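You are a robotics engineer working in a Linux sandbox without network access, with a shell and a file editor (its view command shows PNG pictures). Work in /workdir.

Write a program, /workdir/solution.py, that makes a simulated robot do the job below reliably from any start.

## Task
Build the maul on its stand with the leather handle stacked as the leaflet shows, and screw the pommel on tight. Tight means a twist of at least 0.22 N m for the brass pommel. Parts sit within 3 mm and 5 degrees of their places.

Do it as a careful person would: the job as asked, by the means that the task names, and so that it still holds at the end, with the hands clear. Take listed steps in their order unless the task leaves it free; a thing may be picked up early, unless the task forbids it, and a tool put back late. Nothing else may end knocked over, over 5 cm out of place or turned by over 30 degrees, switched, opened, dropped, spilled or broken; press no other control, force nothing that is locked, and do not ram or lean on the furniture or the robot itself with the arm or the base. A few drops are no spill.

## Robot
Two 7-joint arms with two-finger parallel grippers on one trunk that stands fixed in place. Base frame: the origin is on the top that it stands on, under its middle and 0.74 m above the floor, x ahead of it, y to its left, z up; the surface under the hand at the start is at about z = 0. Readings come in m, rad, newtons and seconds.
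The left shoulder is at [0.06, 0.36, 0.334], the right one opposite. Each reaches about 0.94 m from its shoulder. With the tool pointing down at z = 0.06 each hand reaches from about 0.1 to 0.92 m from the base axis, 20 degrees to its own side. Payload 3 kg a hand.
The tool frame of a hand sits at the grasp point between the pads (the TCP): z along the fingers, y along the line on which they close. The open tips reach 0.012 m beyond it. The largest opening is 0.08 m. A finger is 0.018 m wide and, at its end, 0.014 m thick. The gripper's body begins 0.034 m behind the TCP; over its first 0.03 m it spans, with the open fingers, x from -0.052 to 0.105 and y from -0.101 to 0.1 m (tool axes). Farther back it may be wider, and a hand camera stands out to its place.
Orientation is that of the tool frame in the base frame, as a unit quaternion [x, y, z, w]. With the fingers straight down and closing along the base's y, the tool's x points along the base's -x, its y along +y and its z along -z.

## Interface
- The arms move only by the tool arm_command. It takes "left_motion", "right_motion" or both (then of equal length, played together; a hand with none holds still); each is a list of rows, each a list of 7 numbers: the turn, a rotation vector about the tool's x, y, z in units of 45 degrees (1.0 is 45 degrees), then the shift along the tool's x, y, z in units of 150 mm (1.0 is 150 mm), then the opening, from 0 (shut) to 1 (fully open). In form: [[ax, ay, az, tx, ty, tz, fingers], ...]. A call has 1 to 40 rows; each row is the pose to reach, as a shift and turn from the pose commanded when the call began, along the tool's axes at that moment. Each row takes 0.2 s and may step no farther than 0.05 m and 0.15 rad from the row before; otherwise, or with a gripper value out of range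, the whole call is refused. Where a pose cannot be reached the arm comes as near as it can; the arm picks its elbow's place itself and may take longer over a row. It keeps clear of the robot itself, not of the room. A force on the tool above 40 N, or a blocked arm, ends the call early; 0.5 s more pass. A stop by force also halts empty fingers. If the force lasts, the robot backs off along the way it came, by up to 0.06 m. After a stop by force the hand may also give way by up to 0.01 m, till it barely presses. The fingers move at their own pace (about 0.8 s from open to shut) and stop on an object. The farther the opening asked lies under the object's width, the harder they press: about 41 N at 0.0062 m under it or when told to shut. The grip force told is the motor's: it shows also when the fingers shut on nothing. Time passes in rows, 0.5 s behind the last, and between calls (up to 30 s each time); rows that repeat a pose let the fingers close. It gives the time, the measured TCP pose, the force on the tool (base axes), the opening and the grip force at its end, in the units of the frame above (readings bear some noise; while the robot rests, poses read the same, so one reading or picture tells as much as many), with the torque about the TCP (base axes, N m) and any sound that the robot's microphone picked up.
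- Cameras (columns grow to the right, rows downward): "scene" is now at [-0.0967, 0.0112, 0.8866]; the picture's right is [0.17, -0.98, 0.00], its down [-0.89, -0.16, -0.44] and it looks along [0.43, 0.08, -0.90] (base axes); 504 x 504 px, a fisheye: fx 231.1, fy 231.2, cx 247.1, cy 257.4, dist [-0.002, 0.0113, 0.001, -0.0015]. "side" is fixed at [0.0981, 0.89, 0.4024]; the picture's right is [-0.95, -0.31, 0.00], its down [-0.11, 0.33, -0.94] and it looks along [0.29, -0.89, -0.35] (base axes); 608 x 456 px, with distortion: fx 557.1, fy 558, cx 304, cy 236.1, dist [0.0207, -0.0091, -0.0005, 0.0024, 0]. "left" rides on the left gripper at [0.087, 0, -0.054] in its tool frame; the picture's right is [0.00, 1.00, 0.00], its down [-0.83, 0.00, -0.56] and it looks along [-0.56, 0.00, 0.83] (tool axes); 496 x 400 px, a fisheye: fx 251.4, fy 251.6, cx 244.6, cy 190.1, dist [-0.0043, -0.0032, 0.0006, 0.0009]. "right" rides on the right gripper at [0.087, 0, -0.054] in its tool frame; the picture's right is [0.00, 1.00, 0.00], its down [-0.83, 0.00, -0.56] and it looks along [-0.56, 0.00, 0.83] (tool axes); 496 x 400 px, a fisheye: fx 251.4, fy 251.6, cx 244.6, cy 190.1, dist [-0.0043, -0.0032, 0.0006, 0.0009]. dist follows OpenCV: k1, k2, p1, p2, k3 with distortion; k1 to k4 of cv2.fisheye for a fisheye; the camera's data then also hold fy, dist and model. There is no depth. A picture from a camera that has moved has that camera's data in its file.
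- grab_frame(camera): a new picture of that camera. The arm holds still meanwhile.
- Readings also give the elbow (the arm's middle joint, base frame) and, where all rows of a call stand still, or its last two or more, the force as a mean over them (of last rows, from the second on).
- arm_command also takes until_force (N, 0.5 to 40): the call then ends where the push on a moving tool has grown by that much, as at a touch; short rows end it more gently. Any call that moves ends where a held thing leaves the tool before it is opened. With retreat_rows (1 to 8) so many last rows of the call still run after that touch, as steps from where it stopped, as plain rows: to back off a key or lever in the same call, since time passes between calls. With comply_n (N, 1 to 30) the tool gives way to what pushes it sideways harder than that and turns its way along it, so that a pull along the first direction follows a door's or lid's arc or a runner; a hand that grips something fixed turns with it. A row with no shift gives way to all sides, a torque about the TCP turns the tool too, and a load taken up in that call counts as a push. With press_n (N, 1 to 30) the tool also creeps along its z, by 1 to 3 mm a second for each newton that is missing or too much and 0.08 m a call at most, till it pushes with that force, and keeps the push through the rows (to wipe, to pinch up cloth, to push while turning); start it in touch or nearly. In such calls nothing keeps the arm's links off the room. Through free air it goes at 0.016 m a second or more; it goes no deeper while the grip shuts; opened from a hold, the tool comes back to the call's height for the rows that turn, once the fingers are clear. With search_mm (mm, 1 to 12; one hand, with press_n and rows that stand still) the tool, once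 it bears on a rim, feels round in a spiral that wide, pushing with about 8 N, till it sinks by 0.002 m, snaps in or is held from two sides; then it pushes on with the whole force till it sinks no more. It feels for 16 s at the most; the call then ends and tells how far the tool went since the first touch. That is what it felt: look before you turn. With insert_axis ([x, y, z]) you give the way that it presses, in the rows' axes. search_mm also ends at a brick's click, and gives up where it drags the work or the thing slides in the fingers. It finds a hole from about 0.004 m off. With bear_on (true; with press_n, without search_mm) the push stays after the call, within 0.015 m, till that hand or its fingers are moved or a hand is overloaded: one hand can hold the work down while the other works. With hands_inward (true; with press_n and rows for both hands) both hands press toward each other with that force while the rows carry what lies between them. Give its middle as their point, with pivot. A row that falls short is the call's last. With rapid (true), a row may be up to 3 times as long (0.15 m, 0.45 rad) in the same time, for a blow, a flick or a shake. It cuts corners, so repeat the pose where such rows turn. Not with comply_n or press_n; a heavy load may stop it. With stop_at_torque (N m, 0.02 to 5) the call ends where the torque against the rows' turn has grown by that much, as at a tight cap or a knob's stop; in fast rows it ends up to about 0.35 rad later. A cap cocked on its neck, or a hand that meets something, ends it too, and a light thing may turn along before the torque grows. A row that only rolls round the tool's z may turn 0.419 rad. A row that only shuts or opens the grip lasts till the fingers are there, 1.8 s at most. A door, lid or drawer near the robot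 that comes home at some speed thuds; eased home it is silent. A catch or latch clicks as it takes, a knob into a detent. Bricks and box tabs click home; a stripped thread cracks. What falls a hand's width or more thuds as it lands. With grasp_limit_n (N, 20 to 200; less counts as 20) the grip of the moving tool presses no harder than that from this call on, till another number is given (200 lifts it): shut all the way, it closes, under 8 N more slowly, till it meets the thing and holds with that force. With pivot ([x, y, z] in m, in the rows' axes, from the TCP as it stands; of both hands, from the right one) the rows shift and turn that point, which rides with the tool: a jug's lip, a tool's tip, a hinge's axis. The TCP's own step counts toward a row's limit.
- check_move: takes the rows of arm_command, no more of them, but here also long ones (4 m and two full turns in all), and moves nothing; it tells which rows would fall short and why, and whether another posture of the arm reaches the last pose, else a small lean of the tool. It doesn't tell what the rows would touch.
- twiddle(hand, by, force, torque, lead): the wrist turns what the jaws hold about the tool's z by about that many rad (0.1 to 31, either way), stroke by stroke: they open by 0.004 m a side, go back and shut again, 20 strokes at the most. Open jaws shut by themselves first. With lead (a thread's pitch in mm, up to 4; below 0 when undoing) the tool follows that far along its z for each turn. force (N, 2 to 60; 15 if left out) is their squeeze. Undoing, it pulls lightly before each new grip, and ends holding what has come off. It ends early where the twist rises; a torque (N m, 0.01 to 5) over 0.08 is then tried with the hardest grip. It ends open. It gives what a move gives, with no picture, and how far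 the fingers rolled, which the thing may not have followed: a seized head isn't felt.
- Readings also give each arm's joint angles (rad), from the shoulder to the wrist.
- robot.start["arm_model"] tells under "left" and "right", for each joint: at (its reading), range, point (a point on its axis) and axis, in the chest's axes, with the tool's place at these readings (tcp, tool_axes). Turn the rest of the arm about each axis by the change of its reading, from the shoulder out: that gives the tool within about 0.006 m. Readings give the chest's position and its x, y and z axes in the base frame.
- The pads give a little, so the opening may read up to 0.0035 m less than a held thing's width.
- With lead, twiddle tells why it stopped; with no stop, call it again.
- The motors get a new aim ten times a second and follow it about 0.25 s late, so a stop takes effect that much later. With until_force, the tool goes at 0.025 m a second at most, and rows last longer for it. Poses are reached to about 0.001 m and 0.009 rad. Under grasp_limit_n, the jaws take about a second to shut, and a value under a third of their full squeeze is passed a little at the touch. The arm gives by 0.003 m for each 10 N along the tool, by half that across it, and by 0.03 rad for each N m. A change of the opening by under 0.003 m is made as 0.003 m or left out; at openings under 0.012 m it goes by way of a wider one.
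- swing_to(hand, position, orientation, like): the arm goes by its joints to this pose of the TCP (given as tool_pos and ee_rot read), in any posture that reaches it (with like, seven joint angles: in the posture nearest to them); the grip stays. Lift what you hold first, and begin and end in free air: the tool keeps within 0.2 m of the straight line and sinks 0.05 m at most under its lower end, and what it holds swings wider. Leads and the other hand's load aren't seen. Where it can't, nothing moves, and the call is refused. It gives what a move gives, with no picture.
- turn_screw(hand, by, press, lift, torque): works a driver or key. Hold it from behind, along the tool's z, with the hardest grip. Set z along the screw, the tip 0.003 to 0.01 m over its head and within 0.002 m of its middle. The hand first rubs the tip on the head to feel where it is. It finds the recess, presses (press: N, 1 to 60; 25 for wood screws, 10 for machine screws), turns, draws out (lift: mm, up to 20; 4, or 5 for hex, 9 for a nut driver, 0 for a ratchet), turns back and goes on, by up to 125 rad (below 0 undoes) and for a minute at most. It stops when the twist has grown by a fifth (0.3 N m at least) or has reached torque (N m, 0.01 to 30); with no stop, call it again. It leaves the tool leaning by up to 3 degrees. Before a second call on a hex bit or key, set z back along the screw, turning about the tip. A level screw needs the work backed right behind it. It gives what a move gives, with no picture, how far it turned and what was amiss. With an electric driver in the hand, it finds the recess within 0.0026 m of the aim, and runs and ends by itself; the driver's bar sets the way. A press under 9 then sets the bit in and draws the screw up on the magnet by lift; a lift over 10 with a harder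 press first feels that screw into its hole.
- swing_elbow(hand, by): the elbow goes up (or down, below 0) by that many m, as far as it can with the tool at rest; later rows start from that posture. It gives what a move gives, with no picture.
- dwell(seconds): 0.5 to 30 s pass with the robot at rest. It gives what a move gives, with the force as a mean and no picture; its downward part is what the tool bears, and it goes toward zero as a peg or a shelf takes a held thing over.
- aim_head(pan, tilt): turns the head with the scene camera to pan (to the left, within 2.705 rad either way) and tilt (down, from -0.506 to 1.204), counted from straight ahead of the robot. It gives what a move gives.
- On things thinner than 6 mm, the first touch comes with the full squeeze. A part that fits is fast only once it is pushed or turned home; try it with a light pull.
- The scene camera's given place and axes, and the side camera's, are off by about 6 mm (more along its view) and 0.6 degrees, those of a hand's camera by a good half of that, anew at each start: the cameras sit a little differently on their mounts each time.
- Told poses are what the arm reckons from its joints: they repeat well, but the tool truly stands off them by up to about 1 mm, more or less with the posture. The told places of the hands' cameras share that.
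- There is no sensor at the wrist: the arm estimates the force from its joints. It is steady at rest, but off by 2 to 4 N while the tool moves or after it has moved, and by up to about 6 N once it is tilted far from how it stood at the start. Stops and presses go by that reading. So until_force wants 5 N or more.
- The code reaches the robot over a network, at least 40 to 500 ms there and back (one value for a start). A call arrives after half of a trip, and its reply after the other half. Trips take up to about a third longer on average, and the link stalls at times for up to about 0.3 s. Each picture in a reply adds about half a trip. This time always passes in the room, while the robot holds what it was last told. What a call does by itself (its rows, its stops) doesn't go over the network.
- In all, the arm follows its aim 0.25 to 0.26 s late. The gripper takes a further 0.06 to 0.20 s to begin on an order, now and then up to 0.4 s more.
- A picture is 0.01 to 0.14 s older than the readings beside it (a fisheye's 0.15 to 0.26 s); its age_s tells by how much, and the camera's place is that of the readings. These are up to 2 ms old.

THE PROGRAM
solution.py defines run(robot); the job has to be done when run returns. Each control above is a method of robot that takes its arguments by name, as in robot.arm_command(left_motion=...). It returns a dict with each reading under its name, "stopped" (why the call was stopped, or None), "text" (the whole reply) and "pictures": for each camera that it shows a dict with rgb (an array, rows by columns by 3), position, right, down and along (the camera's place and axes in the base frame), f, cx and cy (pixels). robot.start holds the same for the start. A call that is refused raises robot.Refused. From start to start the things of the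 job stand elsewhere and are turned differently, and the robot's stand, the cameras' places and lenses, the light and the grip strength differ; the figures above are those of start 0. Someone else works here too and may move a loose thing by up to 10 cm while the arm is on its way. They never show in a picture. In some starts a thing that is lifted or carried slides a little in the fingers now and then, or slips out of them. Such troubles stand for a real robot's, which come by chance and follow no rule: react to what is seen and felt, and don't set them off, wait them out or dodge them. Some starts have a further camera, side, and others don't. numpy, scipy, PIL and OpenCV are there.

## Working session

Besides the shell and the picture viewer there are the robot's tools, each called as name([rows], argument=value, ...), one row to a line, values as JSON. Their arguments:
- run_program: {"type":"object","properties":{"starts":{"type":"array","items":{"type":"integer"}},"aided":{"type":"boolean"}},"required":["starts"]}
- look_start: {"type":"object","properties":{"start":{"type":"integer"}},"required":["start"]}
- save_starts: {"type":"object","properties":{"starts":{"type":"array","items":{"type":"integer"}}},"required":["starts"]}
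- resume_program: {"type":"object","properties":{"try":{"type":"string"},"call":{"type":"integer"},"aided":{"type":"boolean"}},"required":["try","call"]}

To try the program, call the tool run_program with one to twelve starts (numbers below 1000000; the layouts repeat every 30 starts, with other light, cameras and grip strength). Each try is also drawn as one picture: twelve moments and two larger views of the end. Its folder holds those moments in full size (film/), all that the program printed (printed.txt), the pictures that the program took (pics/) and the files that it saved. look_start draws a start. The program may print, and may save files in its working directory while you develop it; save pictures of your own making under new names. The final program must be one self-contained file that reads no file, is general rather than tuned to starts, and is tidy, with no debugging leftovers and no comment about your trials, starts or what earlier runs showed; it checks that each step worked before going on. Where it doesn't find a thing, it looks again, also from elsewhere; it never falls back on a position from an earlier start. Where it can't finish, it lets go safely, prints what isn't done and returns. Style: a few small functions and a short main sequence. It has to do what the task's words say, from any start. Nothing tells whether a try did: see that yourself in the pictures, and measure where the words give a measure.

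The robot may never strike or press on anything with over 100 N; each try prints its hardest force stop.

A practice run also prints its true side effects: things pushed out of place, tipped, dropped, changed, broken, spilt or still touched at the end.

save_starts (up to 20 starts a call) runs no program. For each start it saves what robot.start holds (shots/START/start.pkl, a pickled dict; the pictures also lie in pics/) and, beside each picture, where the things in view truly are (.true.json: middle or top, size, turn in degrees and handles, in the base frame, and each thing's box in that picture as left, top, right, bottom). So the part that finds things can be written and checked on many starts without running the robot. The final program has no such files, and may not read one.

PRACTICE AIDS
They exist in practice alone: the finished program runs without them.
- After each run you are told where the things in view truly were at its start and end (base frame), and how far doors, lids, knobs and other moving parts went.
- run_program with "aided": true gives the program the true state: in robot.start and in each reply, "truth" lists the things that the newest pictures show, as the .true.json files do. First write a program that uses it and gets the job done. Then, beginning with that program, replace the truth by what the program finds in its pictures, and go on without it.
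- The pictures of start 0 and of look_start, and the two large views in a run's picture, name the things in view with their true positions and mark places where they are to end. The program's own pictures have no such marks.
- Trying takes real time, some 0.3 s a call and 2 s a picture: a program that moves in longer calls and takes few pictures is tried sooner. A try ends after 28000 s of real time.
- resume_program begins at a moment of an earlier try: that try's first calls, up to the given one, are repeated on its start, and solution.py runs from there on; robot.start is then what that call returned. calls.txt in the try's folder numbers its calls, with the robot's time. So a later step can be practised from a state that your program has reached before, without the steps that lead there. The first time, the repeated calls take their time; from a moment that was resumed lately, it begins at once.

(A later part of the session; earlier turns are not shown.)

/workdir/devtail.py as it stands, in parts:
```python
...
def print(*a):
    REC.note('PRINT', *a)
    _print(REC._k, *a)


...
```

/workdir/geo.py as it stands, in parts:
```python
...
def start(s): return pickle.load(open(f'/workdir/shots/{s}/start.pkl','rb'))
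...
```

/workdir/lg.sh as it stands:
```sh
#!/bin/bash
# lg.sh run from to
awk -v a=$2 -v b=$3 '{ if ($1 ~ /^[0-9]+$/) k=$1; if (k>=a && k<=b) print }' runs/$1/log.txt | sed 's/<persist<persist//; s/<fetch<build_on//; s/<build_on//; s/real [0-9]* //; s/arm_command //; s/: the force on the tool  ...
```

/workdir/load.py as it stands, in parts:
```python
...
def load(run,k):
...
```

run_program(starts=[88,89,46,47,54,38,56,51], aided=true)

```text
start 88: the program ran to its end; ended at 700 s after 360 calls; force stops 0; side effects: none; picture: runs/026_start88/film.png
truly, at the start (base frame, m): maul stand middle [0.345, -0.02, 0.013], turned -73.0 degrees; maul rod middle [0.381, 0.372, 0.113], turned -123.0 degrees; maul head middle [0.381, 0.233, 0.044], turned -2.0 degrees; brass bolster middle [0.365, 0.17, 0.015], turned -90.0 degrees; black leather disc middle [0.21, -0.354, 0.013], turned -102.0 degrees; turquoise leather spacer middle [0.26, 0.31, 0.02], turned -90.0 degrees; tan leather disc middle [0.381, -0.401, 0.015], turned 81.0 degrees; natural leather disc middle [0.454, 0.278, 0.011], turned 88.0 degrees; red leather spacer middle [0.26, -0.227, 0.02], turned -93.0 degrees; tan leather disc middle [0.265, 0.412, 0.015], turned 22.0 degrees; red leather spacer middle [0.321, -0.44, 0.02], turned -93.0 degrees; natural leather disc middle [0.332, -0.193, 0.015], turned 30.0 degrees; tan leather disc middle [0.158, -0.26, 0.006], turned 75.0 degrees; turquoise leather spacer middle [0.324, -0.37, 0.02], turned -93.0 degrees; black leather disc middle [0.26, 0.24, 0.015], turned -90.0 degrees; steel washer middle [0.257, -0.297, 0.019], turned -93.0 degrees
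truly, at the end (base frame, m): maul stand middle [0.345, -0.02, 0.013], turned -73.0 degrees; maul rod middle [0.345, -0.02, 0.122], turned -130.0 degrees; maul head middle [0.344, -0.02, 0.062], turned -71.0 degrees; brass bolster middle [0.344, -0.021, 0.102], turned -115.0 degrees; black leather disc middle [0.345, -0.021, 0.206], turned -158.0 degrees; turquoise leather spacer middle [0.345, -0.021, 0.122], turned -66.0 degrees; tan leather disc middle [0.344, -0.02, 0.16], turned 131.0 degrees; natural leather disc middle [0.345, -0.021, 0.177], turned 99.0 degrees; red leather spacer middle [0.345, -0.021, 0.151], turned -117.0 degrees; tan leather disc middle [0.345, -0.021, 0.131], turned 16.0 degrees; red leather spacer middle [0.344, -0.02, 0.168], turned -42.0 degrees; natural leather disc middle [0.345, -0.021, 0.143], turned 66.0 degrees; tan leather disc middle [0.345, -0.021, 0.189], turned 6.0 degrees; turquoise leather spacer middle [0.345, -0.021, 0.197], turned -74.0 degrees; black leather disc middle [0.345, -0.021, 0.114], turned -36.0 degrees; steel washer middle [0.345, -0.021, 0.213], turned -89.0 degrees
358 The maul is built and its pommel is tight.
calls 360 real 777 cpu 64

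start 89: the program ran to its end; ended at 647 s after 421 calls; force stops 0; side effects: none; picture: runs/026_start89/film.png
truly, at the start (base frame, m): maul stand middle [0.335, 0.014, 0.013], turned -64.0 degrees; maul rod middle [0.346, 0.516, 0.113], turned 14.0 degrees; maul head middle [0.363, 0.352, 0.044], turned -91.0 degrees; brass bolster middle [0.443, 0.394, 0.013], turned -103.0 degrees; black leather disc middle [0.097, -0.143, 0.006], turned -80.0 degrees; turquoise leather spacer middle [0.259, 0.418, 0.02], turned -91.0 degrees; tan leather disc middle [0.432, -0.305, 0.015], turned 105.0 degrees; natural leather disc middle [0.417, 0.263, 0.015], turned 138.0 degrees; red leather spacer middle [0.26, -0.13, 0.02], turned -90.0 degrees; tan leather disc middle [0.428, 0.325, 0.015], turned -118.0 degrees; red leather spacer middle [0.33, -0.34, 0.02], turned -90.0 degrees; natural leather disc middle [0.383, -0.121, 0.015], turned 122.0 degrees; tan leather disc middle [0.146, -0.209, 0.006], turned 180.0 degrees; turquoise leather spacer middle [0.33, -0.27, 0.02], turned -90.0 degrees; black leather disc middle [0.445, 0.496, 0.013], turned 84.0 degrees; steel washer middle [0.26, -0.2, 0.019], turned -90.0 degrees
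truly, at the end (base frame, m): maul stand middle [0.335, 0.014, 0.013], turned -64.0 degrees; maul rod middle [0.335, 0.014, 0.122], turned -61.0 degrees; maul head middle [0.335, 0.014, 0.062], turned -137.0 degrees; brass bolster middle [0.335, 0.014, 0.102], turned -65.0 degrees; black leather disc middle [0.335, 0.014, 0.206], turned -136.0 degrees; turquoise leather spacer middle [0.335, 0.014, 0.197], turned -110.0 degrees; tan leather disc middle [0.335, 0.014, 0.131], turned 142.0 degrees; natural leather disc middle [0.335, 0.013, 0.143], turned 89.0 degrees; red leather spacer middle [0.335, 0.013, 0.151], turned -91.0 degrees; tan leather disc middle [0.335, 0.014, 0.189], turned 148.0 degrees; red leather spacer middle [0.335, 0.014, 0.168], turned -79.0 degrees; natural leather disc middle [0.335, 0.013, 0.177], turned 162.0 degrees; tan leather disc middle [0.335, 0.014, 0.16], turned 116.0 degrees; turquoise leather spacer middle [0.335, 0.014, 0.122], turned -103.0 degrees; black leather disc middle [0.335, 0.014, 0.114], turned 47.0 degrees; steel washer middle [0.335, 0.014, 0.213], turned -98.0 degrees
51 the rod is not on the stack; trying again
108 the left arm cannot get there; trying again
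419 The maul is built and its pommel is tight.
calls 421 real 797 cpu 91

start 46: the program ran to its end; ended at 118 s after 58 calls; force stops 0; side effects: ml rod is still touched; picture: runs/026_start46/film.png
truly, at the start (base frame, m): maul stand middle [0.341, 0.091, 0.013], turned -82.0 degrees; maul rod middle [0.325, 0.711, -0.015], turned 163.0 degrees; maul head middle [0.407, 0.359, 0.044], turned 73.0 degrees; brass bolster middle [0.399, 0.504, 0.015], turned -85.0 degrees; black leather disc middle [0.091, -0.139, 0.006], turned -20.0 degrees; turquoise leather spacer middle [0.258, 0.421, 0.02], turned -90.0 degrees; tan leather disc middle [0.401, -0.162, 0.015], turned 21.0 degrees; natural leather disc middle [0.41, 0.282, 0.015], turned 147.0 degrees; red leather spacer middle [0.26, -0.13, 0.02], turned -90.0 degrees; tan leather disc middle [0.206, 0.497, 0.011], turned -76.0 degrees; red leather spacer middle [0.33, -0.34, 0.02], turned -90.0 degrees; natural leather disc middle [0.301, -0.388, 0.012], turned 101.0 degrees; tan leather disc middle [0.117, -0.222, 0.006], turned 30.0 degrees; turquoise leather spacer middle [0.33, -0.27, 0.02], turned -90.0 degrees; black leather disc middle [0.258, 0.351, 0.015], turned -90.0 degrees; steel washer middle [0.26, -0.2, 0.019], turned -90.0 degrees
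truly, at the end (base frame, m): maul stand middle [0.341, 0.091, 0.013], turned -82.0 degrees; maul rod middle [0.644, 0.505, 0.304], turned -173.0 degrees; maul head middle [0.392, 0.306, 0.044], turned 74.0 degrees; brass bolster middle [0.399, 0.504, 0.015], turned -85.0 degrees; black leather disc middle [0.091, -0.139, 0.006], turned -20.0 degrees; turquoise leather spacer middle [0.258, 0.421, 0.02], turned -90.0 degrees; tan leather disc middle [0.401, -0.162, 0.015], turned 21.0 degrees; natural leather disc middle [0.412, 0.268, 0.015], turned 165.0 degrees; red leather spacer middle [0.26, -0.13, 0.02], turned -90.0 degrees; tan leather disc middle [0.206, 0.497, 0.011], turned -76.0 degrees; red leather spacer middle [0.33, -0.34, 0.02], turned -90.0 degrees; natural leather disc middle [0.301, -0.388, 0.012], turned 101.0 degrees; tan leather disc middle [0.117, -0.222, 0.006], turned 30.0 degrees; turquoise leather spacer middle [0.33, -0.27, 0.02], turned -90.0 degrees; black leather disc middle [0.258, 0.351, 0.015], turned -90.0 degrees; steel washer middle [0.26, -0.2, 0.019], turned -90.0 degrees
34 it found no way there; nothing moved
34 it found no way there; nothing moved
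47 it found no way there; nothing moved
47 it found no way there; nothing moved
48 it found no way there; nothing moved
48 it found no way there; nothing moved
48 the left arm cannot get there; trying again
49 the left arm cannot get there; trying again
50 the left arm cannot get there; trying again
51 the left arm cannot get there
51 giving up. Not done: rod, head, bolster, black disc, turquoise spacer, tan disc, natural disc, red spacer, tan disc, red spacer, natural disc, tan disc, turquoise spacer, black disc, washer, pommel, tightening the pommel
52 the left arm cannot get there
calls 52 real 201 cpu 48

start 47: the program ran to its end; ended at 742 s after 459 calls; force stops 0; side effects: none; picture: runs/026_start47/film.png
truly, at the start (base frame, m): maul stand middle [0.277, 0.024, 0.013], turned -30.0 degrees; maul rod middle [0.273, 0.673, 0.002], turned 91.0 degrees; maul head middle [0.388, 0.39, 0.044], turned -177.0 degrees; brass bolster middle [0.339, 0.255, 0.015], turned 23.0 degrees; black leather disc middle [0.1, -0.135, 0.006], turned 44.0 degrees; turquoise leather spacer middle [0.212, 0.424, 0.02], turned -91.0 degrees; tan leather disc middle [0.388, -0.31, 0.015], turned 71.0 degrees; natural leather disc middle [0.21, 0.284, 0.015], turned -91.0 degrees; red leather spacer middle [0.21, -0.13, 0.02], turned -90.0 degrees; tan leather disc middle [0.26, 0.438, 0.015], turned -11.0 degrees; red leather spacer middle [0.28, -0.34, 0.02], turned -90.0 degrees; natural leather disc middle [0.359, -0.102, 0.015], turned 121.0 degrees; tan leather disc middle [0.207, -0.312, 0.015], turned 98.0 degrees; turquoise leather spacer middle [0.28, -0.27, 0.02], turned -90.0 degrees; black leather disc middle [0.347, 0.503, 0.015],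 turned -159.0 degrees; steel washer middle [0.21, -0.2, 0.019], turned -90.0 degrees
truly, at the end (base frame, m): maul stand middle [0.277, 0.024, 0.013], turned -30.0 degrees; maul rod middle [0.277, 0.024, 0.122], turned 33.0 degrees; maul head middle [0.277, 0.023, 0.062], turned 110.0 degrees; brass bolster middle [0.277, 0.024, 0.102], turned 9.0 degrees; black leather disc middle [0.277, 0.023, 0.206], turned 46.0 degrees; turquoise leather spacer middle [0.277, 0.023, 0.122], turned -126.0 degrees; tan leather disc middle [0.277, 0.023, 0.189], turned 165.0 degrees; natural leather disc middle [0.277, 0.023, 0.177], turned -43.0 degrees; red leather spacer middle [0.277, 0.024, 0.151], turned -102.0 degrees; tan leather disc middle [0.276, 0.023, 0.131], turned -111.0 degrees; red leather spacer middle [0.277, 0.023, 0.168], turned -21.0 degrees; natural leather disc middle [0.277, 0.024, 0.143], turned 168.0 degrees; tan leather disc middle [0.277, 0.023, 0.16], turned 55.0 degrees; turquoise leather spacer middle [0.276, 0.023, 0.197], turned -87.0 degrees; black leather disc middle [0.277, 0.023, 0.114], turned 174.0 degrees; steel washer middle [0.276, 0.023, 0.213], turned -117.0 degrees
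32 it found no way there; nothing moved
32 it found no way there; nothing moved
32 the left arm cannot get there; trying again
48 it found no way there; nothing moved
105 the rod is not on the stack; trying again
454 The maul is built and its pommel is tight.
calls 456 real 835 cpu 102

start 54: the program ran to its end; ended at 640 s after 391 calls; force stops 0; side effects: none; picture: runs/026_start54/film.png
truly, at the start (base frame, m): maul stand middle [0.356, 0.008, 0.013], turned 160.0 degrees; maul rod middle [0.362, 0.631, 0.0], turned 5.0 degrees; maul head middle [0.367, 0.258, 0.044], turned 117.0 degrees; brass bolster middle [0.453, 0.304, 0.011], turned -123.0 degrees; black leather disc middle [0.206, -0.381, 0.011], turned -64.0 degrees; turquoise leather spacer middle [0.26, 0.36, 0.02], turned -90.0 degrees; tan leather disc middle [0.348, -0.182, 0.015], turned -22.0 degrees; natural leather disc middle [0.26, 0.22, 0.015], turned -90.0 degrees; red leather spacer middle [0.26, -0.18, 0.02], turned -90.0 degrees; tan leather disc middle [0.368, 0.362, 0.015], turned 132.0 degrees; red leather spacer middle [0.33, -0.39, 0.02], turned -90.0 degrees; natural leather disc middle [0.382, -0.32, 0.015], turned 80.0 degrees; tan leather disc middle [0.193, -0.236, 0.006], turned -141.0 degrees; turquoise leather spacer middle [0.33, -0.32, 0.02], turned -90.0 degrees; black leather disc middle [0.438, 0.413, 0.015], turned -166.0 degrees; steel washer middle [0.26, -0.25, 0.019], turned -90.0 degrees
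truly, at the end (base frame, m): maul stand middle [0.356, 0.008, 0.013], turned 160.0 degrees; maul rod middle [0.356, 0.008, 0.122], turned 103.0 degrees; maul head middle [0.356, 0.009, 0.062], turned 99.0 degrees; brass bolster middle [0.356, 0.009, 0.102], turned -155.0 degrees; black leather disc middle [0.355, 0.008, 0.114], turned -97.0 degrees; turquoise leather spacer middle [0.356, 0.008, 0.197], turned -77.0 degrees; tan leather disc middle [0.356, 0.008, 0.131], turned 19.0 degrees; natural leather disc middle [0.356, 0.008, 0.177], turned -92.0 degrees; red leather spacer middle [0.356, 0.008, 0.151], turned -107.0 degrees; tan leather disc middle [0.356, 0.008, 0.189], turned 115.0 degrees; red leather spacer middle [0.356, 0.008, 0.168], turned -77.0 degrees; natural leather disc middle [0.356, 0.008, 0.143], turned 125.0 degrees; tan leather disc middle [0.356, 0.008, 0.16], turned -158.0 degrees; turquoise leather spacer middle [0.356, 0.008, 0.122], turned -92.0 degrees; black leather disc middle [0.356, 0.008, 0.206], turned 118.0 degrees; steel washer middle [0.356, 0.008, 0.213], turned -107.0 degrees
58 it found no way there; nothing moved
388 The maul is built and its pommel is tight.
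calls 390 real 729 cpu 63

start 38: the program ran to its end; ended at 779 s after 420 calls; force stops 0; side effects: none; picture: runs/026_start38/film.png
truly, at the start (base frame, m): maul stand middle [0.353, 0.069, 0.013], turned -118.0 degrees; maul rod middle [0.581, 0.376, 0.014], turned -3.0 degrees; maul head middle [0.34, 0.49, 0.044], turned 21.0 degrees; brass bolster middle [0.373, 0.411, 0.015], turned -47.0 degrees; black leather disc middle [0.132, -0.251, 0.006], turned 167.0 degrees; turquoise leather spacer middle [0.26, 0.41, 0.02], turned -90.0 degrees; tan leather disc middle [0.39, -0.121, 0.015], turned -137.0 degrees; natural leather disc middle [0.362, 0.326, 0.015], turned 81.0 degrees; red leather spacer middle [0.26, -0.13, 0.02], turned -90.0 degrees; tan leather disc middle [0.387, 0.241, 0.015], turned -166.0 degrees; red leather spacer middle [0.33, -0.34, 0.02], turned -90.0 degrees; natural leather disc middle [0.446, -0.211, 0.013], turned 159.0 degrees; tan leather disc middle [0.261, -0.283, 0.015], turned -123.0 degrees; turquoise leather spacer middle [0.33, -0.27, 0.02], turned -90.0 degrees; black leather disc middle [0.208, 0.423, 0.011], turned -179.0 degrees; steel washer middle [0.26, -0.2, 0.019], turned -90.0 degrees
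truly, at the end (base frame, m): maul stand middle [0.353, 0.069, 0.013], turned -118.0 degrees; maul rod middle [0.353, 0.069, 0.122], turned -55.0 degrees; maul head middle [0.352, 0.069, 0.062], turned -39.0 degrees; brass bolster middle [0.353, 0.069, 0.102], turned -105.0 degrees; black leather disc middle [0.353, 0.069, 0.114], turned 75.0 degrees; turquoise leather spacer middle [0.353, 0.069, 0.122], turned -116.0 degrees; tan leather disc middle [0.352, 0.069, 0.189], turned -132.0 degrees; natural leather disc middle [0.353, 0.069, 0.143], turned 81.0 degrees; red leather spacer middle [0.352, 0.069, 0.168], turned -137.0 degrees; tan leather disc middle [0.352, 0.069, 0.16], turned 148.0 degrees; red leather spacer middle [0.353, 0.069, 0.151], turned -67.0 degrees; natural leather disc middle [0.353, 0.069, 0.177], turned 90.0 degrees; tan leather disc middle [0.353, 0.069, 0.131], turned -175.0 degrees; turquoise leather spacer middle [0.352, 0.069, 0.197], turned -102.0 degrees; black leather disc middle [0.353, 0.069, 0.206], turned 108.0 degrees; steel washer middle [0.353, 0.069, 0.213], turned -132.0 degrees
44 the rod slipped out of the fingers; trying again
418 The maul is built and its pommel is tight.
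calls 420 real 878 cpu 90

start 56: the program ran to its end; ended at 582 s after 375 calls; force stops 0; side effects: none; picture: runs/026_start56/film.png
truly, at the start (base frame, m): maul stand middle [0.33, 0.049, 0.013], turned 113.0 degrees; maul rod middle [0.569, 0.508, 0.014], turned -85.0 degrees; maul head middle [0.226, 0.492, 0.044], turned -71.0 degrees; brass bolster middle [0.364, 0.331, 0.015], turned -127.0 degrees; black leather disc middle [0.146, -0.242, 0.006], turned 142.0 degrees; turquoise leather spacer middle [0.253, 0.422, 0.02], turned -90.0 degrees; tan leather disc middle [0.391, -0.095, 0.015], turned 149.0 degrees; natural leather disc middle [0.363, 0.402, 0.015], turned -77.0 degrees; red leather spacer middle [0.249, -0.143, 0.02], turned -87.0 degrees; tan leather disc middle [0.432, 0.402, 0.015], turned 100.0 degrees; red leather spacer middle [0.331, -0.348, 0.02], turned -87.0 degrees; natural leather disc middle [0.375, -0.227, 0.015], turned 75.0 degrees; tan leather disc middle [0.241, -0.358, 0.015], turned 173.0 degrees; turquoise leather spacer middle [0.327, -0.278, 0.02], turned -87.0 degrees; black leather disc middle [0.252, 0.352, 0.015], turned -90.0 degrees; steel washer middle [0.253, -0.213, 0.019], turned -87.0 degrees
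truly, at the end (base frame, m): maul stand middle [0.33, 0.048, 0.013], turned 111.0 degrees; maul rod middle [0.33, 0.048, 0.122], turned 54.0 degrees; maul head middle [0.33, 0.048, 0.062], turned -93.0 degrees; brass bolster middle [0.329, 0.049, 0.102], turned -146.0 degrees; black leather disc middle [0.33, 0.049, 0.206], turned 60.0 degrees; turquoise leather spacer middle [0.33, 0.049, 0.122], turned -26.0 degrees; tan leather disc middle [0.33, 0.048, 0.131], turned 127.0 degrees; natural leather disc middle [0.33, 0.049, 0.143], turned -127.0 degrees; red leather spacer middle [0.329, 0.048, 0.168], turned -136.0 degrees; tan leather disc middle [0.33, 0.048, 0.189], turned 94.0 degrees; red leather spacer middle [0.33, 0.049, 0.151], turned -60.0 degrees; natural leather disc middle [0.33, 0.049, 0.177], turned 114.0 degrees; tan leather disc middle [0.329, 0.049, 0.16], turned 163.0 degrees; turquoise leather spacer middle [0.33, 0.049, 0.197], turned -79.0 degrees; black leather disc middle [0.33, 0.048, 0.114], turned -120.0 degrees; steel washer middle [0.33, 0.049, 0.213], turned -106.0 degrees
373 The maul is built and its pommel is tight.
calls 375 real 684 cpu 64

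start 51: the program ran to its end; ended at 727 s after 395 calls; force stops 0; side effects: none; picture: runs/026_start51/film.png
truly, at the start (base frame, m): maul stand middle [0.346, 0.037, 0.013], turned -143.0 degrees; maul rod middle [0.419, 0.48, 0.113], turned 55.0 degrees; maul head middle [0.353, 0.351, 0.044], turned -94.0 degrees; brass bolster middle [0.375, 0.273, 0.015], turned -50.0 degrees; black leather disc middle [0.211, -0.344, 0.012], turned 164.0 degrees; turquoise leather spacer middle [0.253, 0.423, 0.02], turned -94.0 degrees; tan leather disc middle [0.392, -0.392, 0.011], turned 53.0 degrees; natural leather disc middle [0.208, 0.5, 0.011], turned -174.0 degrees; red leather spacer middle [0.26, -0.13, 0.02], turned -90.0 degrees; tan leather disc middle [0.336, 0.472, 0.015], turned 58.0 degrees; red leather spacer middle [0.33, -0.34, 0.02], turned -90.0 degrees; natural leather disc middle [0.411, -0.105, 0.015], turned 25.0 degrees; tan leather disc middle [0.127, -0.116, 0.006], turned 93.0 degrees; turquoise leather spacer middle [0.33, -0.27, 0.02], turned -90.0 degrees; black leather disc middle [0.248, 0.353, 0.015], turned -94.0 degrees; steel washer middle [0.26, -0.2, 0.019], turned -90.0 degrees
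truly, at the end (base frame, m): maul stand middle [0.346, 0.037, 0.013], turned -143.0 degrees; maul rod middle [0.346, 0.037, 0.122], turned 100.0 degrees; maul head middle [0.346, 0.037, 0.062], turned -143.0 degrees; brass bolster middle [0.345, 0.037, 0.102], turned -128.0 degrees; black leather disc middle [0.345, 0.037, 0.206], turned 132.0 degrees; turquoise leather spacer middle [0.345, 0.037, 0.122], turned -115.0 degrees; tan leather disc middle [0.345, 0.037, 0.189], turned 19.0 degrees; natural leather disc middle [0.345, 0.037, 0.177], turned 177.0 degrees; red leather spacer middle [0.345, 0.037, 0.151], turned -139.0 degrees; tan leather disc middle [0.345, 0.037, 0.131], turned -3.0 degrees; red leather spacer middle [0.345, 0.037, 0.168], turned -79.0 degrees; natural leather disc middle [0.345, 0.037, 0.143], turned 35.0 degrees; tan leather disc middle [0.345, 0.037, 0.16], turned 57.0 degrees; turquoise leather spacer middle [0.345, 0.037, 0.197], turned -108.0 degrees; black leather disc middle [0.345, 0.037, 0.114], turned -85.0 degrees; steel washer middle [0.345, 0.037, 0.213], turned -78.0 degrees
51 the rod is not on the stack; trying again
393 The maul is built and its pommel is tight.
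calls 395 real 812 cpu 82
```

```bash
cd /workdir
./lg.sh 026_start46 22 60 260
```

```text
22 PIC right look<look_at<calibrate<prepare
   NOTE 22 calib right [-0.908  3.226 -1.022  0.     0.    -6.264  4.506  0.484  0.955  2.958 -0.361  1.063] [0.707 0.773 0.721 0.74 ]
23 t=44.5 swing_to right swing<take_up<look_at<calibrate<prepare [0.4298, -0.3241, 0.4239] w 0.08 F [0.5, 0.9, -0.5] q [-0.166, -0.403, 0.211, 2.201, 0.086, 1.634, 0.01]   
24 t=47.0 swing_to left swing<take_up<look_at<calibrate<prepare [0.3411, 0.0766, 0.134] w 0.08 F [1.0, 1.2, -0.7] q [0.017, -0.045, 0.787, 2.73, 0.068, 0.447, -0.829]   
25 PIC left look<look_at<calibrate<prepare
26 t=49.6 swing_to left swing<take_up<look_at<calibrate<prepare [0.3999, 0.0295, 0.0973] w 0.08 F [-3.8, 0.1, 0.4] q [0.757, 0.583, 0.017, 1.871, -0.014, 1.438, 0.0]   
27 PIC left look<look_at<calibrate<prepare
28 t=52.5 swing_to left swing<take_up<look_at<calibrate<prepare [0.351, 0.0941, 0.1344] w 0.08 F [-0.5, -0.3, -0.3] q [0.374, -0.051, 0.375, 2.747, 0.051, 0.442, 1.229]   
29 PIC left look<look_at<calibrate<prepare
30 t=54.7 swing_to left swing<take_up<look_at<calibrate<prepare [0.3523, 0.0853, 0.1339] w 0.08 F [-2.9, 2.6, 0.9] q [0.405, -0.03, 0.354, 2.726, 0.021, 0.442, 0.475] ('OFF', [0.77, -0.03, -0.01, 2.73, -0.0, 0.45, 0.49])  
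31 PIC left look<look_at<calibrate<prepare
   NOTE 31 calib left [-0.541  2.319 -0.068  0.     0.    -0.19  -1.047 -0.809 -1.023  1.167  8.418 -5.559] [0.701 0.761 0.712 0.72 ]
STEP 31 build_on rod
32 t=75.9 swing_to left swing<take_up<approach<pick [0.4552, 0.3224, 0.1892] w 0.08 F [-1.9, -0.2, -1.2] q [0.115, 0.01, 0.063, 2.421, -0.218, 1.138, -0.262] ('OFF', [0.46, 0.01, -0.28, 2.42, -0.22, 1.14, -0.26])  
33 t=77.9 swing_to left swing<take_up<approach<pick [0.3978, 0.4893, 0.1041] w 0.08 F [-0.9, -0.5, -0.5] q [0.456, 0.201, -0.642, 2.548, -0.368, 0.92, -0.368]   
34 t=79.2 swing_to left swing<take_up<approach<pick [0.3566, 0.537, 0.0464] w 0.08 F [-1.7, 0.1, -1.5] q [0.59, 0.469, -0.799, 2.618, -0.499, 0.684, -0.365]   
35 swing_to swing<take_up<approach<pick REFUSED it found no way there; nothing moved
PRINT it found no way there; nothing moved
35 swing_to swing<take_up<approach<pick REFUSED it found no way there; nothing moved
PRINT it found no way there; nothing moved
35 t=82.3 swing_to left swing<take_up<approach<pick [0.488, 0.4993, 0.0862] w 0.08 F [-1.4, 0.3, -0.2] q [0.642, 0.374, -0.834, 2.513, -0.044, 0.466, -1.148]   
36 t=85.8 swing_to left swing<take_up<approach<pick [0.3342, 0.5331, 0.0894] w 0.08 F [-1.4, 1.3, -0.2] q [0.892, 0.684, -0.641, 2.71, 1.897, -0.37, -3.128]   
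37 PIC left look<approach<pick
38 t=87.6 left move<reach<approach<pick [0.3154, 0.5847, 0.0598] w 0.08 F [-1.4, -0.9, 0.6] q    
39 PIC left look<approach<pick
   NOTE 39 seen rod [rod p[0.3167 0.6148 0.0255] tilt107.5 sc0.32 err[ 8.2 -2.5 -9.5]] [rod p[0.3155 0.6157 0.0253] tilt104.9 sc0.67 err[  9.1  -4.7 -13.7]] 0.301
40 t=89.0 left move<reach<pick [0.3173, 0.5989, 0.0459] w 0.062 F [-2.6, -0.1, -0.2] q    
41 t=91.1 left move<reach<pick [0.3158, 0.6187, 0.0247] w 0.062 F [-2.2, -0.4, 0.8] q   {'until_force': 8} 
42 t=92.7 left grip<pick [0.3158, 0.6187, 0.0249] w 0.0503 F [-2.0, -0.1, 0.7] q    
43 t=94.6 left move<lift_out<pick [0.3166, 0.5524, 0.0462] w 0.0503 F [-1.6, 2.4, -1.3] q    the left forearm leant on something, up to 8 N
44 t=96.2 left move<lift_out<pick [0.3163, 0.5521, 0.1067] w 0.0505 F [-2.2, 1.7, -2.2] q    the left forearm leant on something, up to 8 N
45 t=98.7 left move<lift_out<pick [0.3164, 0.4446, 0.1064] w 0.0503 F [-2.0, 2.1, -2.7] q    
46 t=103.1 swing_to left swing<take_up<set_down [0.47, 0.4952, 0.1165] w 0.0505 F [-3.3, 0.3, -2.5] q [0.773, 0.602, -0.583, 2.424, 1.906, -0.459, -3.049]   
47 t=104.6 swing_to left swing<take_up<set_down [0.5991, 0.4763, 0.1661] w 0.0503 F [-1.3, 0.7, -2.2] q [0.614, 0.36, -0.607, 2.353, 1.408, -0.065, -2.541]   
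48 swing_to swing<take_up<set_down REFUSED it found no way there; nothing moved
PRINT it found no way there; nothing moved
48 swing_to swing<take_up<set_down REFUSED it found no way there; nothing moved
PRINT it found no way there; nothing moved
48 t=109.5 swing_to left swing<take_up<set_down [0.6025, 0.4627, 0.2262] w 0.0503 F [-2.0, 1.7, -2.4] q [0.314, 0.113, -0.323, 2.447, 1.15, -0.079, -2.075]   
49 swing_to swing<take_up<set_down REFUSED it found no way there; nothing moved
PRINT it found no way there; nothing moved
49 swing_to swing<take_up<set_down REFUSED it found no way there; nothing moved
PRINT it found no way there; nothing moved
PRINT the left arm cannot get there; trying again
49 t=113.3 left move<let_go [0.6027, 0.4626, 0.2668] w 0.0503 F [-2.1, 2.1, -1.0] q    
PRINT the left arm cannot get there; trying again
50 t=115.5 left move<let_go [0.6028, 0.4624, 0.3061] w 0.0503 F [0.2, 0.2, -0.7] q    
PRINT the left arm cannot get there; trying again
51 t=116.9 left move<let_go [0.6024, 0.463, 0.3464] w 0.0503 F [0.4, 0.1, -1.8] q    
PRINT the left arm cannot get there
PRINT giving up. Not done: rod, head, bolster, black disc, turquoise spacer, tan disc, natural disc, red spacer, tan disc, red spacer, natural disc, tan disc, turquoise spacer, black disc, washer, pommel, tightening the pommel
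52 t=118.3 left move<let_go [0.6027, 0.4631, 0.3868] w 0.0503 F [-1.3, -1.1, -1.2] q    
PRINT the left arm cannot get there
```

```bash
cd /workdir && for s in 89 51; do ./lg.sh 026_start$s 34 54 230; echo; done
```

```text
34 t=72.5 left move<reach<approach<pick [0.3545, 0.5232, 0.2484] w 0.0499 F [3.0, -0.6, 0.6] q    
35 PIC left look<approach<pick
   NOTE 35 seen rod [rod p[0.3433 0.5159 0.0113] tilt0.6 sc0.40 err[ 1.7  0.1 -1.8]] [rod p[0.3422 0.5167 0.0106] tilt0.4 sc0.73 err[ 3.  -0.8 -1.1]] 0.389
36 t=76.5 left move<reach<pick [0.353, 0.5189, 0.229] w 0.0239 F [1.9, 1.8, 0.3] q    
37 t=78.4 left move<reach<pick [0.3449, 0.5164, 0.2005] w 0.0239 F [1.7, 0.4, 0.1] q   {'until_force': 8} 
38 t=79.6 left grip<pick [0.345, 0.5162, 0.2005] w 0.0094 F [2.6, -0.2, 1.0] q    
39 t=80.9 left move<lift_out<pick [0.3515, 0.5193, 0.2289] w 0.0094 F [1.2, 1.3, -3.5] q    
40 t=82.7 left move<lift_out<pick [0.3511, 0.5193, 0.2889] w 0.0094 F [2.2, 2.1, -4.2] q    
41 t=84.8 swing_to left swing<take_up<present<put_on [0.4325, 0.1451, 0.2769] w 0.0094 F [1.4, 1.0, -2.5] q [0.084, -0.087, 0.499, 2.267, -0.126, 1.309, 0.178]   
42 t=86.1 swing_to left swing<take_up<present<put_on [0.3697, -0.023, 0.2289] w 0.0094 F [1.6, 1.5, -1.9] q [0.253, 0.14, 0.646, 2.166, -0.07, 1.134, 0.119]   
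43 PIC left look<measure<put_on
   NOTE 43 measure left [rod p[ 0.3707 -0.0231  0.0378] tilt0.4 sc0.43 err[ 0.9 -0.9 -0.3]] [stand p[0.334  0.0149 0.    ] tilt0.0 sc0.68 err[ 1.  -0.9  0.5]]
   NOTE 43 prior [rod p[ 0.3696 -0.0223  0.0397] tilt0.3 sc0.73 err[ 1.5 -1.2 -2.2]]
44 t=87.9 left move<reach<put_on [0.3344, 0.0156, 0.2311] w 0.0094 F [1.8, 0.3, -3.1] q    
45 t=88.8 left move<put_on [0.333, 0.0148, 0.2218] w 0.0094 F [1.9, 0.4, -1.4] q    
46 t=91.2 left move<put_on [0.3343, 0.0152, 0.2098] w 0.0094 F [2.7, 2.4, -1.3] q   {'until_force': 6} stopped in row 9 (left hand)
   NOTE 46 lowered rod [ 0.169  0.304 18.686] [ 2.7  2.4 -1.3]
47 t=92.3 left grip [0.3343, 0.0152, 0.2098] w 0.0294 F [2.8, 2.5, 1.5] q    
48 t=93.7 left move<reach [0.334, 0.0149, 0.2748] w 0.0294 F [1.4, 0.2, -2.7] q    
49 PIC left look
   NOTE 49 seat [rod p[0.3345 0.0134 0.018 ] tilt0.0 sc0.46 err[0.5 0.6 0.5]] [rod p[0.332  0.0164 0.025 ] tilt0.0 sc0.47 err[ 3.  -2.4 -6.5]]
50 t=94.8 swing_to left swing<take_up<look_at [0.3554, -0.0226, 0.2985] w 0.0294 F [1.6, 1.8, 0.1] q [0.264, -0.012, 0.658, 2.129, -0.026, 1.276, -0.117]   
51 PIC left look<look_at
   NOTE 51 seat [rod p[0.3345 0.0139 0.018 ] tilt0.0 sc0.57 err[0.5 0.1 0.5]] [rod p[0.334  0.0149 0.025 ] tilt0.0 sc0.58 err[ 1.  -0.9 -6.5]]
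PRINT the rod is not on the stack; trying again
52 t=97.3 swing_to left swing<raise_hands<let_go [0.4304, 0.3231, 0.4234] w 0.0294 F [1.0, 0.1, 0.1] q [-0.171, -0.4, 0.216, 2.197, 0.089, 1.635, 0.009]   
53 t=99.4 swing_to left swing<take_up<look_at<survey [0.4993, 0.4416, 0.3097] w 0.0294 F [1.2, -0.5, -1.6] q [-0.103, -0.143, -0.042, 2.257, -0.108, 1.258, -0.361]   
54 PIC left look<look_at<survey

34 t=85.5 left move<reach<approach<pick [0.4311, 0.4827, 0.2494] w 0.0499 F [-0.6, -1.5, -2.1] q    
35 PIC left look<approach<pick
   NOTE 35 seen rod [rod p[0.4181 0.4805 0.0104] tilt0.2 sc0.42 err[ 0.5 -0.5 -0.9]] [rod p[0.418  0.4807 0.0114] tilt0.1 sc0.75 err[ 0.8 -0.7 -1.9]] 0.408
36 t=90.2 left move<reach<pick [0.4266, 0.4816, 0.2276] w 0.024 F [0.7, -0.9, -1.3] q    
37 t=92.4 left move<reach<pick [0.4193, 0.4811, 0.1997] w 0.024 F [1.2, -4.8, -1.7] q   {'until_force': 8} 
38 t=93.9 left grip<pick [0.4192, 0.481, 0.1997] w 0.0096 F [1.3, -5.1, -1.7] q    
39 t=95.3 left move<lift_out<pick [0.4262, 0.4826, 0.2282] w 0.0096 F [-1.5, 0.1, -2.5] q    
40 t=97.4 left move<lift_out<pick [0.427, 0.482, 0.2885] w 0.0096 F [-0.7, -1.4, -3.8] q    
41 t=100.2 swing_to left swing<take_up<present<put_on [0.4372, 0.1468, 0.2486] w 0.0096 F [-1.5, -2.3, -3.5] q [0.326, -0.056, 0.122, 2.323, 0.183, 1.194, 0.283]   
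42 t=101.7 swing_to left swing<take_up<present<put_on [0.3969, 0.03, 0.2298] w 0.0096 F [-2.2, -0.7, -3.6] q [0.461, 0.028, 0.267, 2.285, 0.161, 1.054, 0.489] ('OFF', [0.66, 0.02, 0.07, 2.29, 0.16, 1.05, 0.49])  
43 PIC left look<measure<put_on
   NOTE 43 measure left [rod p[0.3961 0.0296 0.0405] tilt0.2 sc0.51 err[ 0.6  0.1 -1. ]] [stand p[0.3454 0.0378 0.    ] tilt0.0 sc0.72 err[ 0.6 -0.8  0.5]]
   NOTE 43 prior [rod p[0.3958 0.0296 0.0405] tilt0.3 sc0.75 err[ 0.8  0.1 -1. ]]
44 t=104.8 left move<reach<put_on [0.344, 0.0366, 0.2287] w 0.0096 F [0.9, -0.5, -2.2] q    
45 t=106.1 left move<put_on [0.3458, 0.0382, 0.2206] w 0.0096 F [-1.9, -0.9, -4.2] q    
46 t=108.6 left move<put_on [0.3461, 0.0377, 0.2089] w 0.0096 F [0.3, -0.7, -4.5] q   {'until_force': 6} stopped in row 9 (left hand)
   NOTE 46 lowered rod [ 0.521  0.007 19.586] [ 0.3 -0.7 -4.5]
47 t=109.8 left grip [0.3461, 0.0376, 0.209] w 0.0294 F [-0.2, -0.6, -2.0] q    
48 t=111.5 left move<reach [0.3461, 0.0379, 0.2751] w 0.0294 F [-2.1, -2.4, 0.0] q    
49 PIC left look
   NOTE 49 seat [rod p[0.3454 0.0368 0.018 ] tilt0.0 sc0.45 err[0.6 0.2 0.5]] [rod p[0.3434 0.0373 0.025 ] tilt0.0 sc0.46 err[ 2.6 -0.3 -6.5]]
50 t=113.2 swing_to left swing<take_up<look_at [0.3891, 0.0379, 0.298] w 0.0294 F [-3.1, -1.5, -1.4] q [0.443, -0.117, 0.264, 2.262, 0.209, 1.196, 0.606]   
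51 PIC left look<look_at
   NOTE 51 seat [rod p[0.3464 0.0373 0.018 ] tilt0.0 sc0.53 err[-0.4 -0.3  0.5]] [rod p[0.3449 0.0373 0.025 ] tilt0.0 sc0.53 err[ 1.1 -0.3 -6.5]]
PRINT the rod is not on the stack; trying again
52 t=116.0 swing_to left swing<raise_hands<let_go [0.4298, 0.3241, 0.424] w 0.0294 F [-0.3, -0.6, -2.3] q [-0.169, -0.403, 0.213, 2.199, 0.087, 1.635, 0.005]   
53 t=117.6 swing_to left swing<take_up<look_at<survey [0.4996, 0.4422, 0.3095] w 0.0294 F [-1.2, -0.9, -1.5] q [-0.108, -0.141, -0.037, 2.255, -0.105, 1.262, -0.36]   
54 PIC left look<look_at<survey
```

View /workdir/runs/026_start46/film.png

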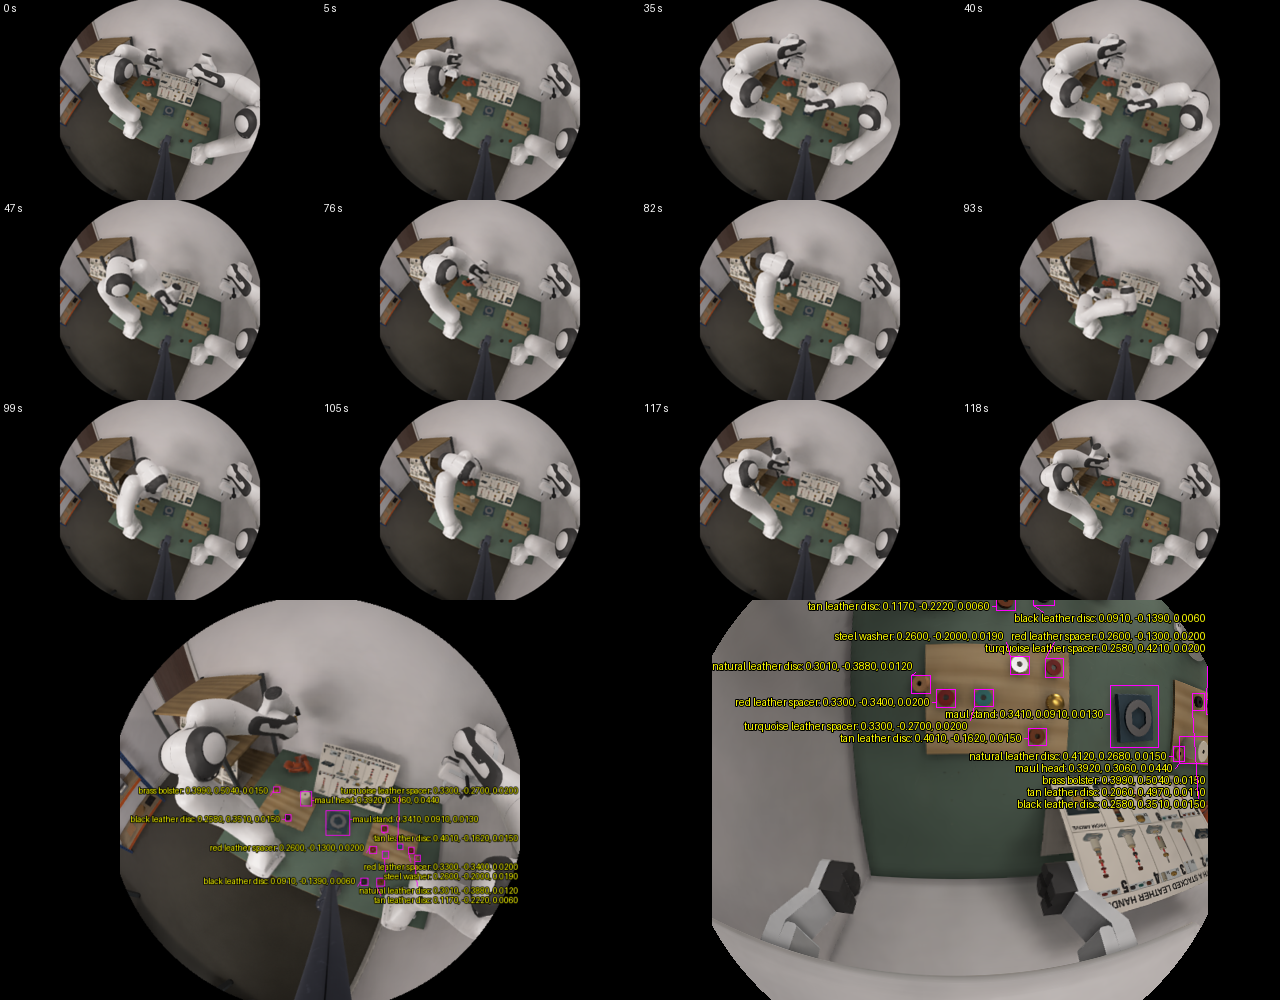

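```bash
cd /workdir && grep -c "REFUSED" runs/02[3-6]_*/log.txt | grep -v ":0"; cat rec.py load.py; python - <<'E'
import pickle,numpy as np
np.set_printoptions(precision=3,suppress=True,linewidth=200)
import geo
st=geo.start(16); print(st['arm_model']['left']['range'])
A=pickle.load(open('runs/026_start46/all.pkl','rb')); print(type(A),len(A)); print(A[33] if isinstance(A,list) else list(A)[:5])
E
```

```text
runs/023_start19/log.txt:1
runs/025_start59/log.txt:1
runs/026_start46/log.txt:6
runs/026_start47/log.txt:3
runs/026_start54/log.txt:1
import time,sys,os,pickle
import numpy as np
class Rec:
    """dev wrapper: limits calls and real time, logs calls, stores pictures with readings and truth"""
    def __init__(s, robot, calls=600, seconds=900):
        s._r, s._n, s._t0, s._t = robot, calls, time.time(), time.time()+seconds
        s.start, s.Refused, s.last, s._k = robot.start, robot.Refused, dict(robot.start), 0
        s.things=robot.start.get('truth',[])
        s._log=open('log.txt','w'); s._all=open('all.pkl','wb'); os.makedirs('rec',exist_ok=True)
    def note(s,*a): print(*a,file=s._log,flush=True)
    def __getattr__(s, name):
        def f(**kw):
            s._n -= 1; s._k+=1
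            if s._n < 0 or time.time() > s._t: raise SystemExit('guard')
            fr=sys._getframe(1); names=[]
            while fr and fr.f_code.co_name!='run': names.append(fr.f_code.co_name); fr=fr.f_back
            tag='<'.join(n for n in names if n not in('call','<listcomp>','<lambda>','<genexpr>'))
            t=time.time()
            try: r=getattr(s._r, name)(**kw)
            except s.Refused as e:
                s.note(s._k,name,tag,'REFUSED',e); s._k-=1; raise
            s.last.update({k:v for k,v in r.items() if k!='pictures'})
            if 'truth' in r: s.things=r['truth']
            pickle.dump((s._k,name,tag,kw,{k:v for k,v in r.items() if k not in('pictures','truth')}),s._all); s._all.flush()
            side=kw.get('hand') or kw.get('camera') or ('left' if 'left_motion' in kw else 'right')
            if name=='grab_frame':
                pickle.dump(dict(pic=r['pictures'][side],tag=tag,side=side,read={k:v for k,v in s.last.items() if k not in('pictures','text')}),open('rec/%03d.pkl'%s._k,'wb'))
                s.note(s._k,'PIC',side,tag)
            else:
                ex=[l for l in r['text'].split('\n') if not l.startswith(('left_','right_','chest','head pan','time:','left joints','right joints'))]
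                g=lambda k:r.get(side+'_'+k)
                s.note(s._k,'t=%s'%r.get('time'),'real %.0f'%(time.time()-s._t0),name,side,tag,g('tool_pos'),'w',g('width'),'F',g('contact_force'),'q',g('joint angles') if name=='swing_to' else '',('OFF',np.round(kw['like'],2).tolist()) if 'like' in kw and abs(np.subtract(kw['like'],g('joint angles'))).max()>0.15 else '',{k:v for k,v in kw.items() if 'motion' not in k and k not in('hand','position','like','orientation')} or '',' | '.join(ex)[:400])
            return r
        return f
from dry import *
def load(run,k):
    n=int(run.split('start')[1]); f=Fake(geo.start(n%30)); S=f.shop=Shop(f)
    s=pickle.load(open(f'runs/{run}/state/{k:03d}.pkl','rb'))
    T=lambda d:None if d is None else Thing(**{k:v for k,v in d.items() if k in Thing.__dataclass_fields__})
    S.room=Room(**s['room']); S.maul=T(s['maul']); S.loose=[T(t) for t in s['loose']]
    for key in s:
        if key not in('room','maul','loose','arms'): setattr(S,key,s[key])
    for a,(o,h,m) in zip(S.arms,s['arms']): a.opening,a.held,a.mount=o,T(h),m
    with open(f'runs/{run}/all.pkl','rb') as fh:
        while True:
            try: kk,name,tag,kw,r=pickle.load(fh)
            except EOFError: break
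            if kk>k: break
            S.readings.update(r)
    return f,S
[[-2.86234, 2.86234], [-1.72788, 1.72788], [-2.86234, 2.86234], [0.10472, 3.03687], [-2.86234, 2.86234], [-0.57596, 3.12414], [-3.64774, 2.07694]]
<class 'tuple'> 5
[1, 'swing_to', 'swing<take_up<look_at<survey<prepare<persist<persist', {'hand': 'right', 'position': [0.4300999999999999, -0.32400000000000007, 0.4239000000000001], 'like': [-0.1725042060278293, -0.4011700910311592, 0.21548886102779077, 2.197280534317366, 0.0878355947190963, 1.6379636381704243, 0.006311063829786967], 'orientation': [3.806391870394284e-17, 0.9887710779360424, 1.6988343701403194e-17, -0.14943813247359905]}, {'stopped': None, 'text': 'time: 2.1\nleft_tool_pos: [0.5605, 0.3696, 0.2569]\nleft_ee_rot: [0.001, 1.0, 0.0, 0.0]\nleft_contact_force: [0.3, -0.4, 0.3]\nleft_ft_torque: [0.1, 0.09, -0.08]\nleft_width: 0.08\nleft_grasp_force: 0.0\nleft_joint angles: [-0.017, -0.042, -0.002, 2.328, 0.0, 0.855, -0.021]\nleft_elbow: [0.1291, 0.361, 0.653]\nright_tool_pos: [0.43, -0.3242, 0.4243]\nright_ee_rot: [0.0, 0.989, 0.001, -0.148]\nright_contact_force: [0.9, 0.5, -2.6]\nright_ft_torque: [0.07, 0.39, -0.04]\nright_width: 0.08\nright_grasp_force: 0.0\nright_joint angles: [-0.169, -0.403, 0.211, 2.199, 0.089, 1.635, 0.007]\nright_elbow: [0.014, -0.335, 0.6561]\nchest position: [0.0, 0.0, 0.3339]\nchest axes: [[1.0, -0.0002, 0.0], [0.0002, 1.0, 0.0], [0.0, 0.0, 1.0]]\nhead pan, tilt: [0.401, 1.023]', 'time': 2.1, 'left_tool_pos': [0.5605, 0.3696, 0.2569], 'left_ee_rot': [0.001, 1.0, 0.0, 0.0], 'left_contact_force': [0.3, -0.4, 0.3], 'left_ft_torque': [0.1, 0.09, -0.08], 'left_width': 0.08, 'left_grasp_force': 0.0, 'left_joint angles': [-0.017, -0.042, -0.002, 2.328, 0.0, 0.855, -0.021], 'left_elbow': [0.1291, 0.361, 0.653], 'right_tool_pos':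 [0.43, -0.3242, 0.4243], 'right_ee_rot': [0.0, 0.989, 0.001, -0.148], 'right_contact_force': [0.9, 0.5, -2.6], 'right_ft_torque': [0.07, 0.39, -0.04], 'right_width': 0.08, 'right_grasp_force': 0.0, 'right_joint angles': [-0.169, -0.403, 0.211, 2.199, 0.089, 1.635, 0.007], 'right_elbow': [0.014, -0.335, 0.6561], 'chest position': [0.0, 0.0, 0.3339], 'chest axes': [[1.0, -0.0002, 0.0], [0.0002, 1.0, 0.0], [0.0, 0.0, 1.0]], 'head pan, tilt': [0.401, 1.023]}]
```

```bash
cd /workdir && sed -n 30,60p runs/026_start46/calls.txt | cut -c1-330
```

```text
30 54.7 s swing_to
31 54.9 s grab_frame
32 75.9 s swing_to
33 77.9 s swing_to
34 79.2 s swing_to
35 82.3 s swing_to
36 85.8 s swing_to
37 86.0 s grab_frame
38 87.6 s arm_command
39 87.8 s grab_frame
40 89.0 s arm_command
41 91.1 s arm_command
42 92.7 s arm_command
43 94.6 s arm_command
44 96.2 s arm_command
45 98.7 s arm_command
46 103.1 s swing_to
47 104.6 s swing_to
48 109.5 s swing_to
49 113.3 s arm_command
50 115.5 s arm_command
51 116.9 s arm_command
52 118.3 s arm_command
```

save_starts(starts=[46,47,54,59])

```text
shots/46: start.pkl, pics/000_scene.true.json, pics/000_right.true.json, pics/000_left.true.json, pics/000_side.true.json
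shots/47: start.pkl, pics/000_scene.true.json, pics/000_right.true.json, pics/000_left.true.json, pics/000_side.true.json
shots/54: start.pkl, pics/000_scene.true.json, pics/000_right.true.json, pics/000_left.true.json, pics/000_side.true.json
shots/59: start.pkl, pics/000_scene.true.json, pics/000_right.true.json, pics/000_left.true.json, pics/000_side.true.json
```

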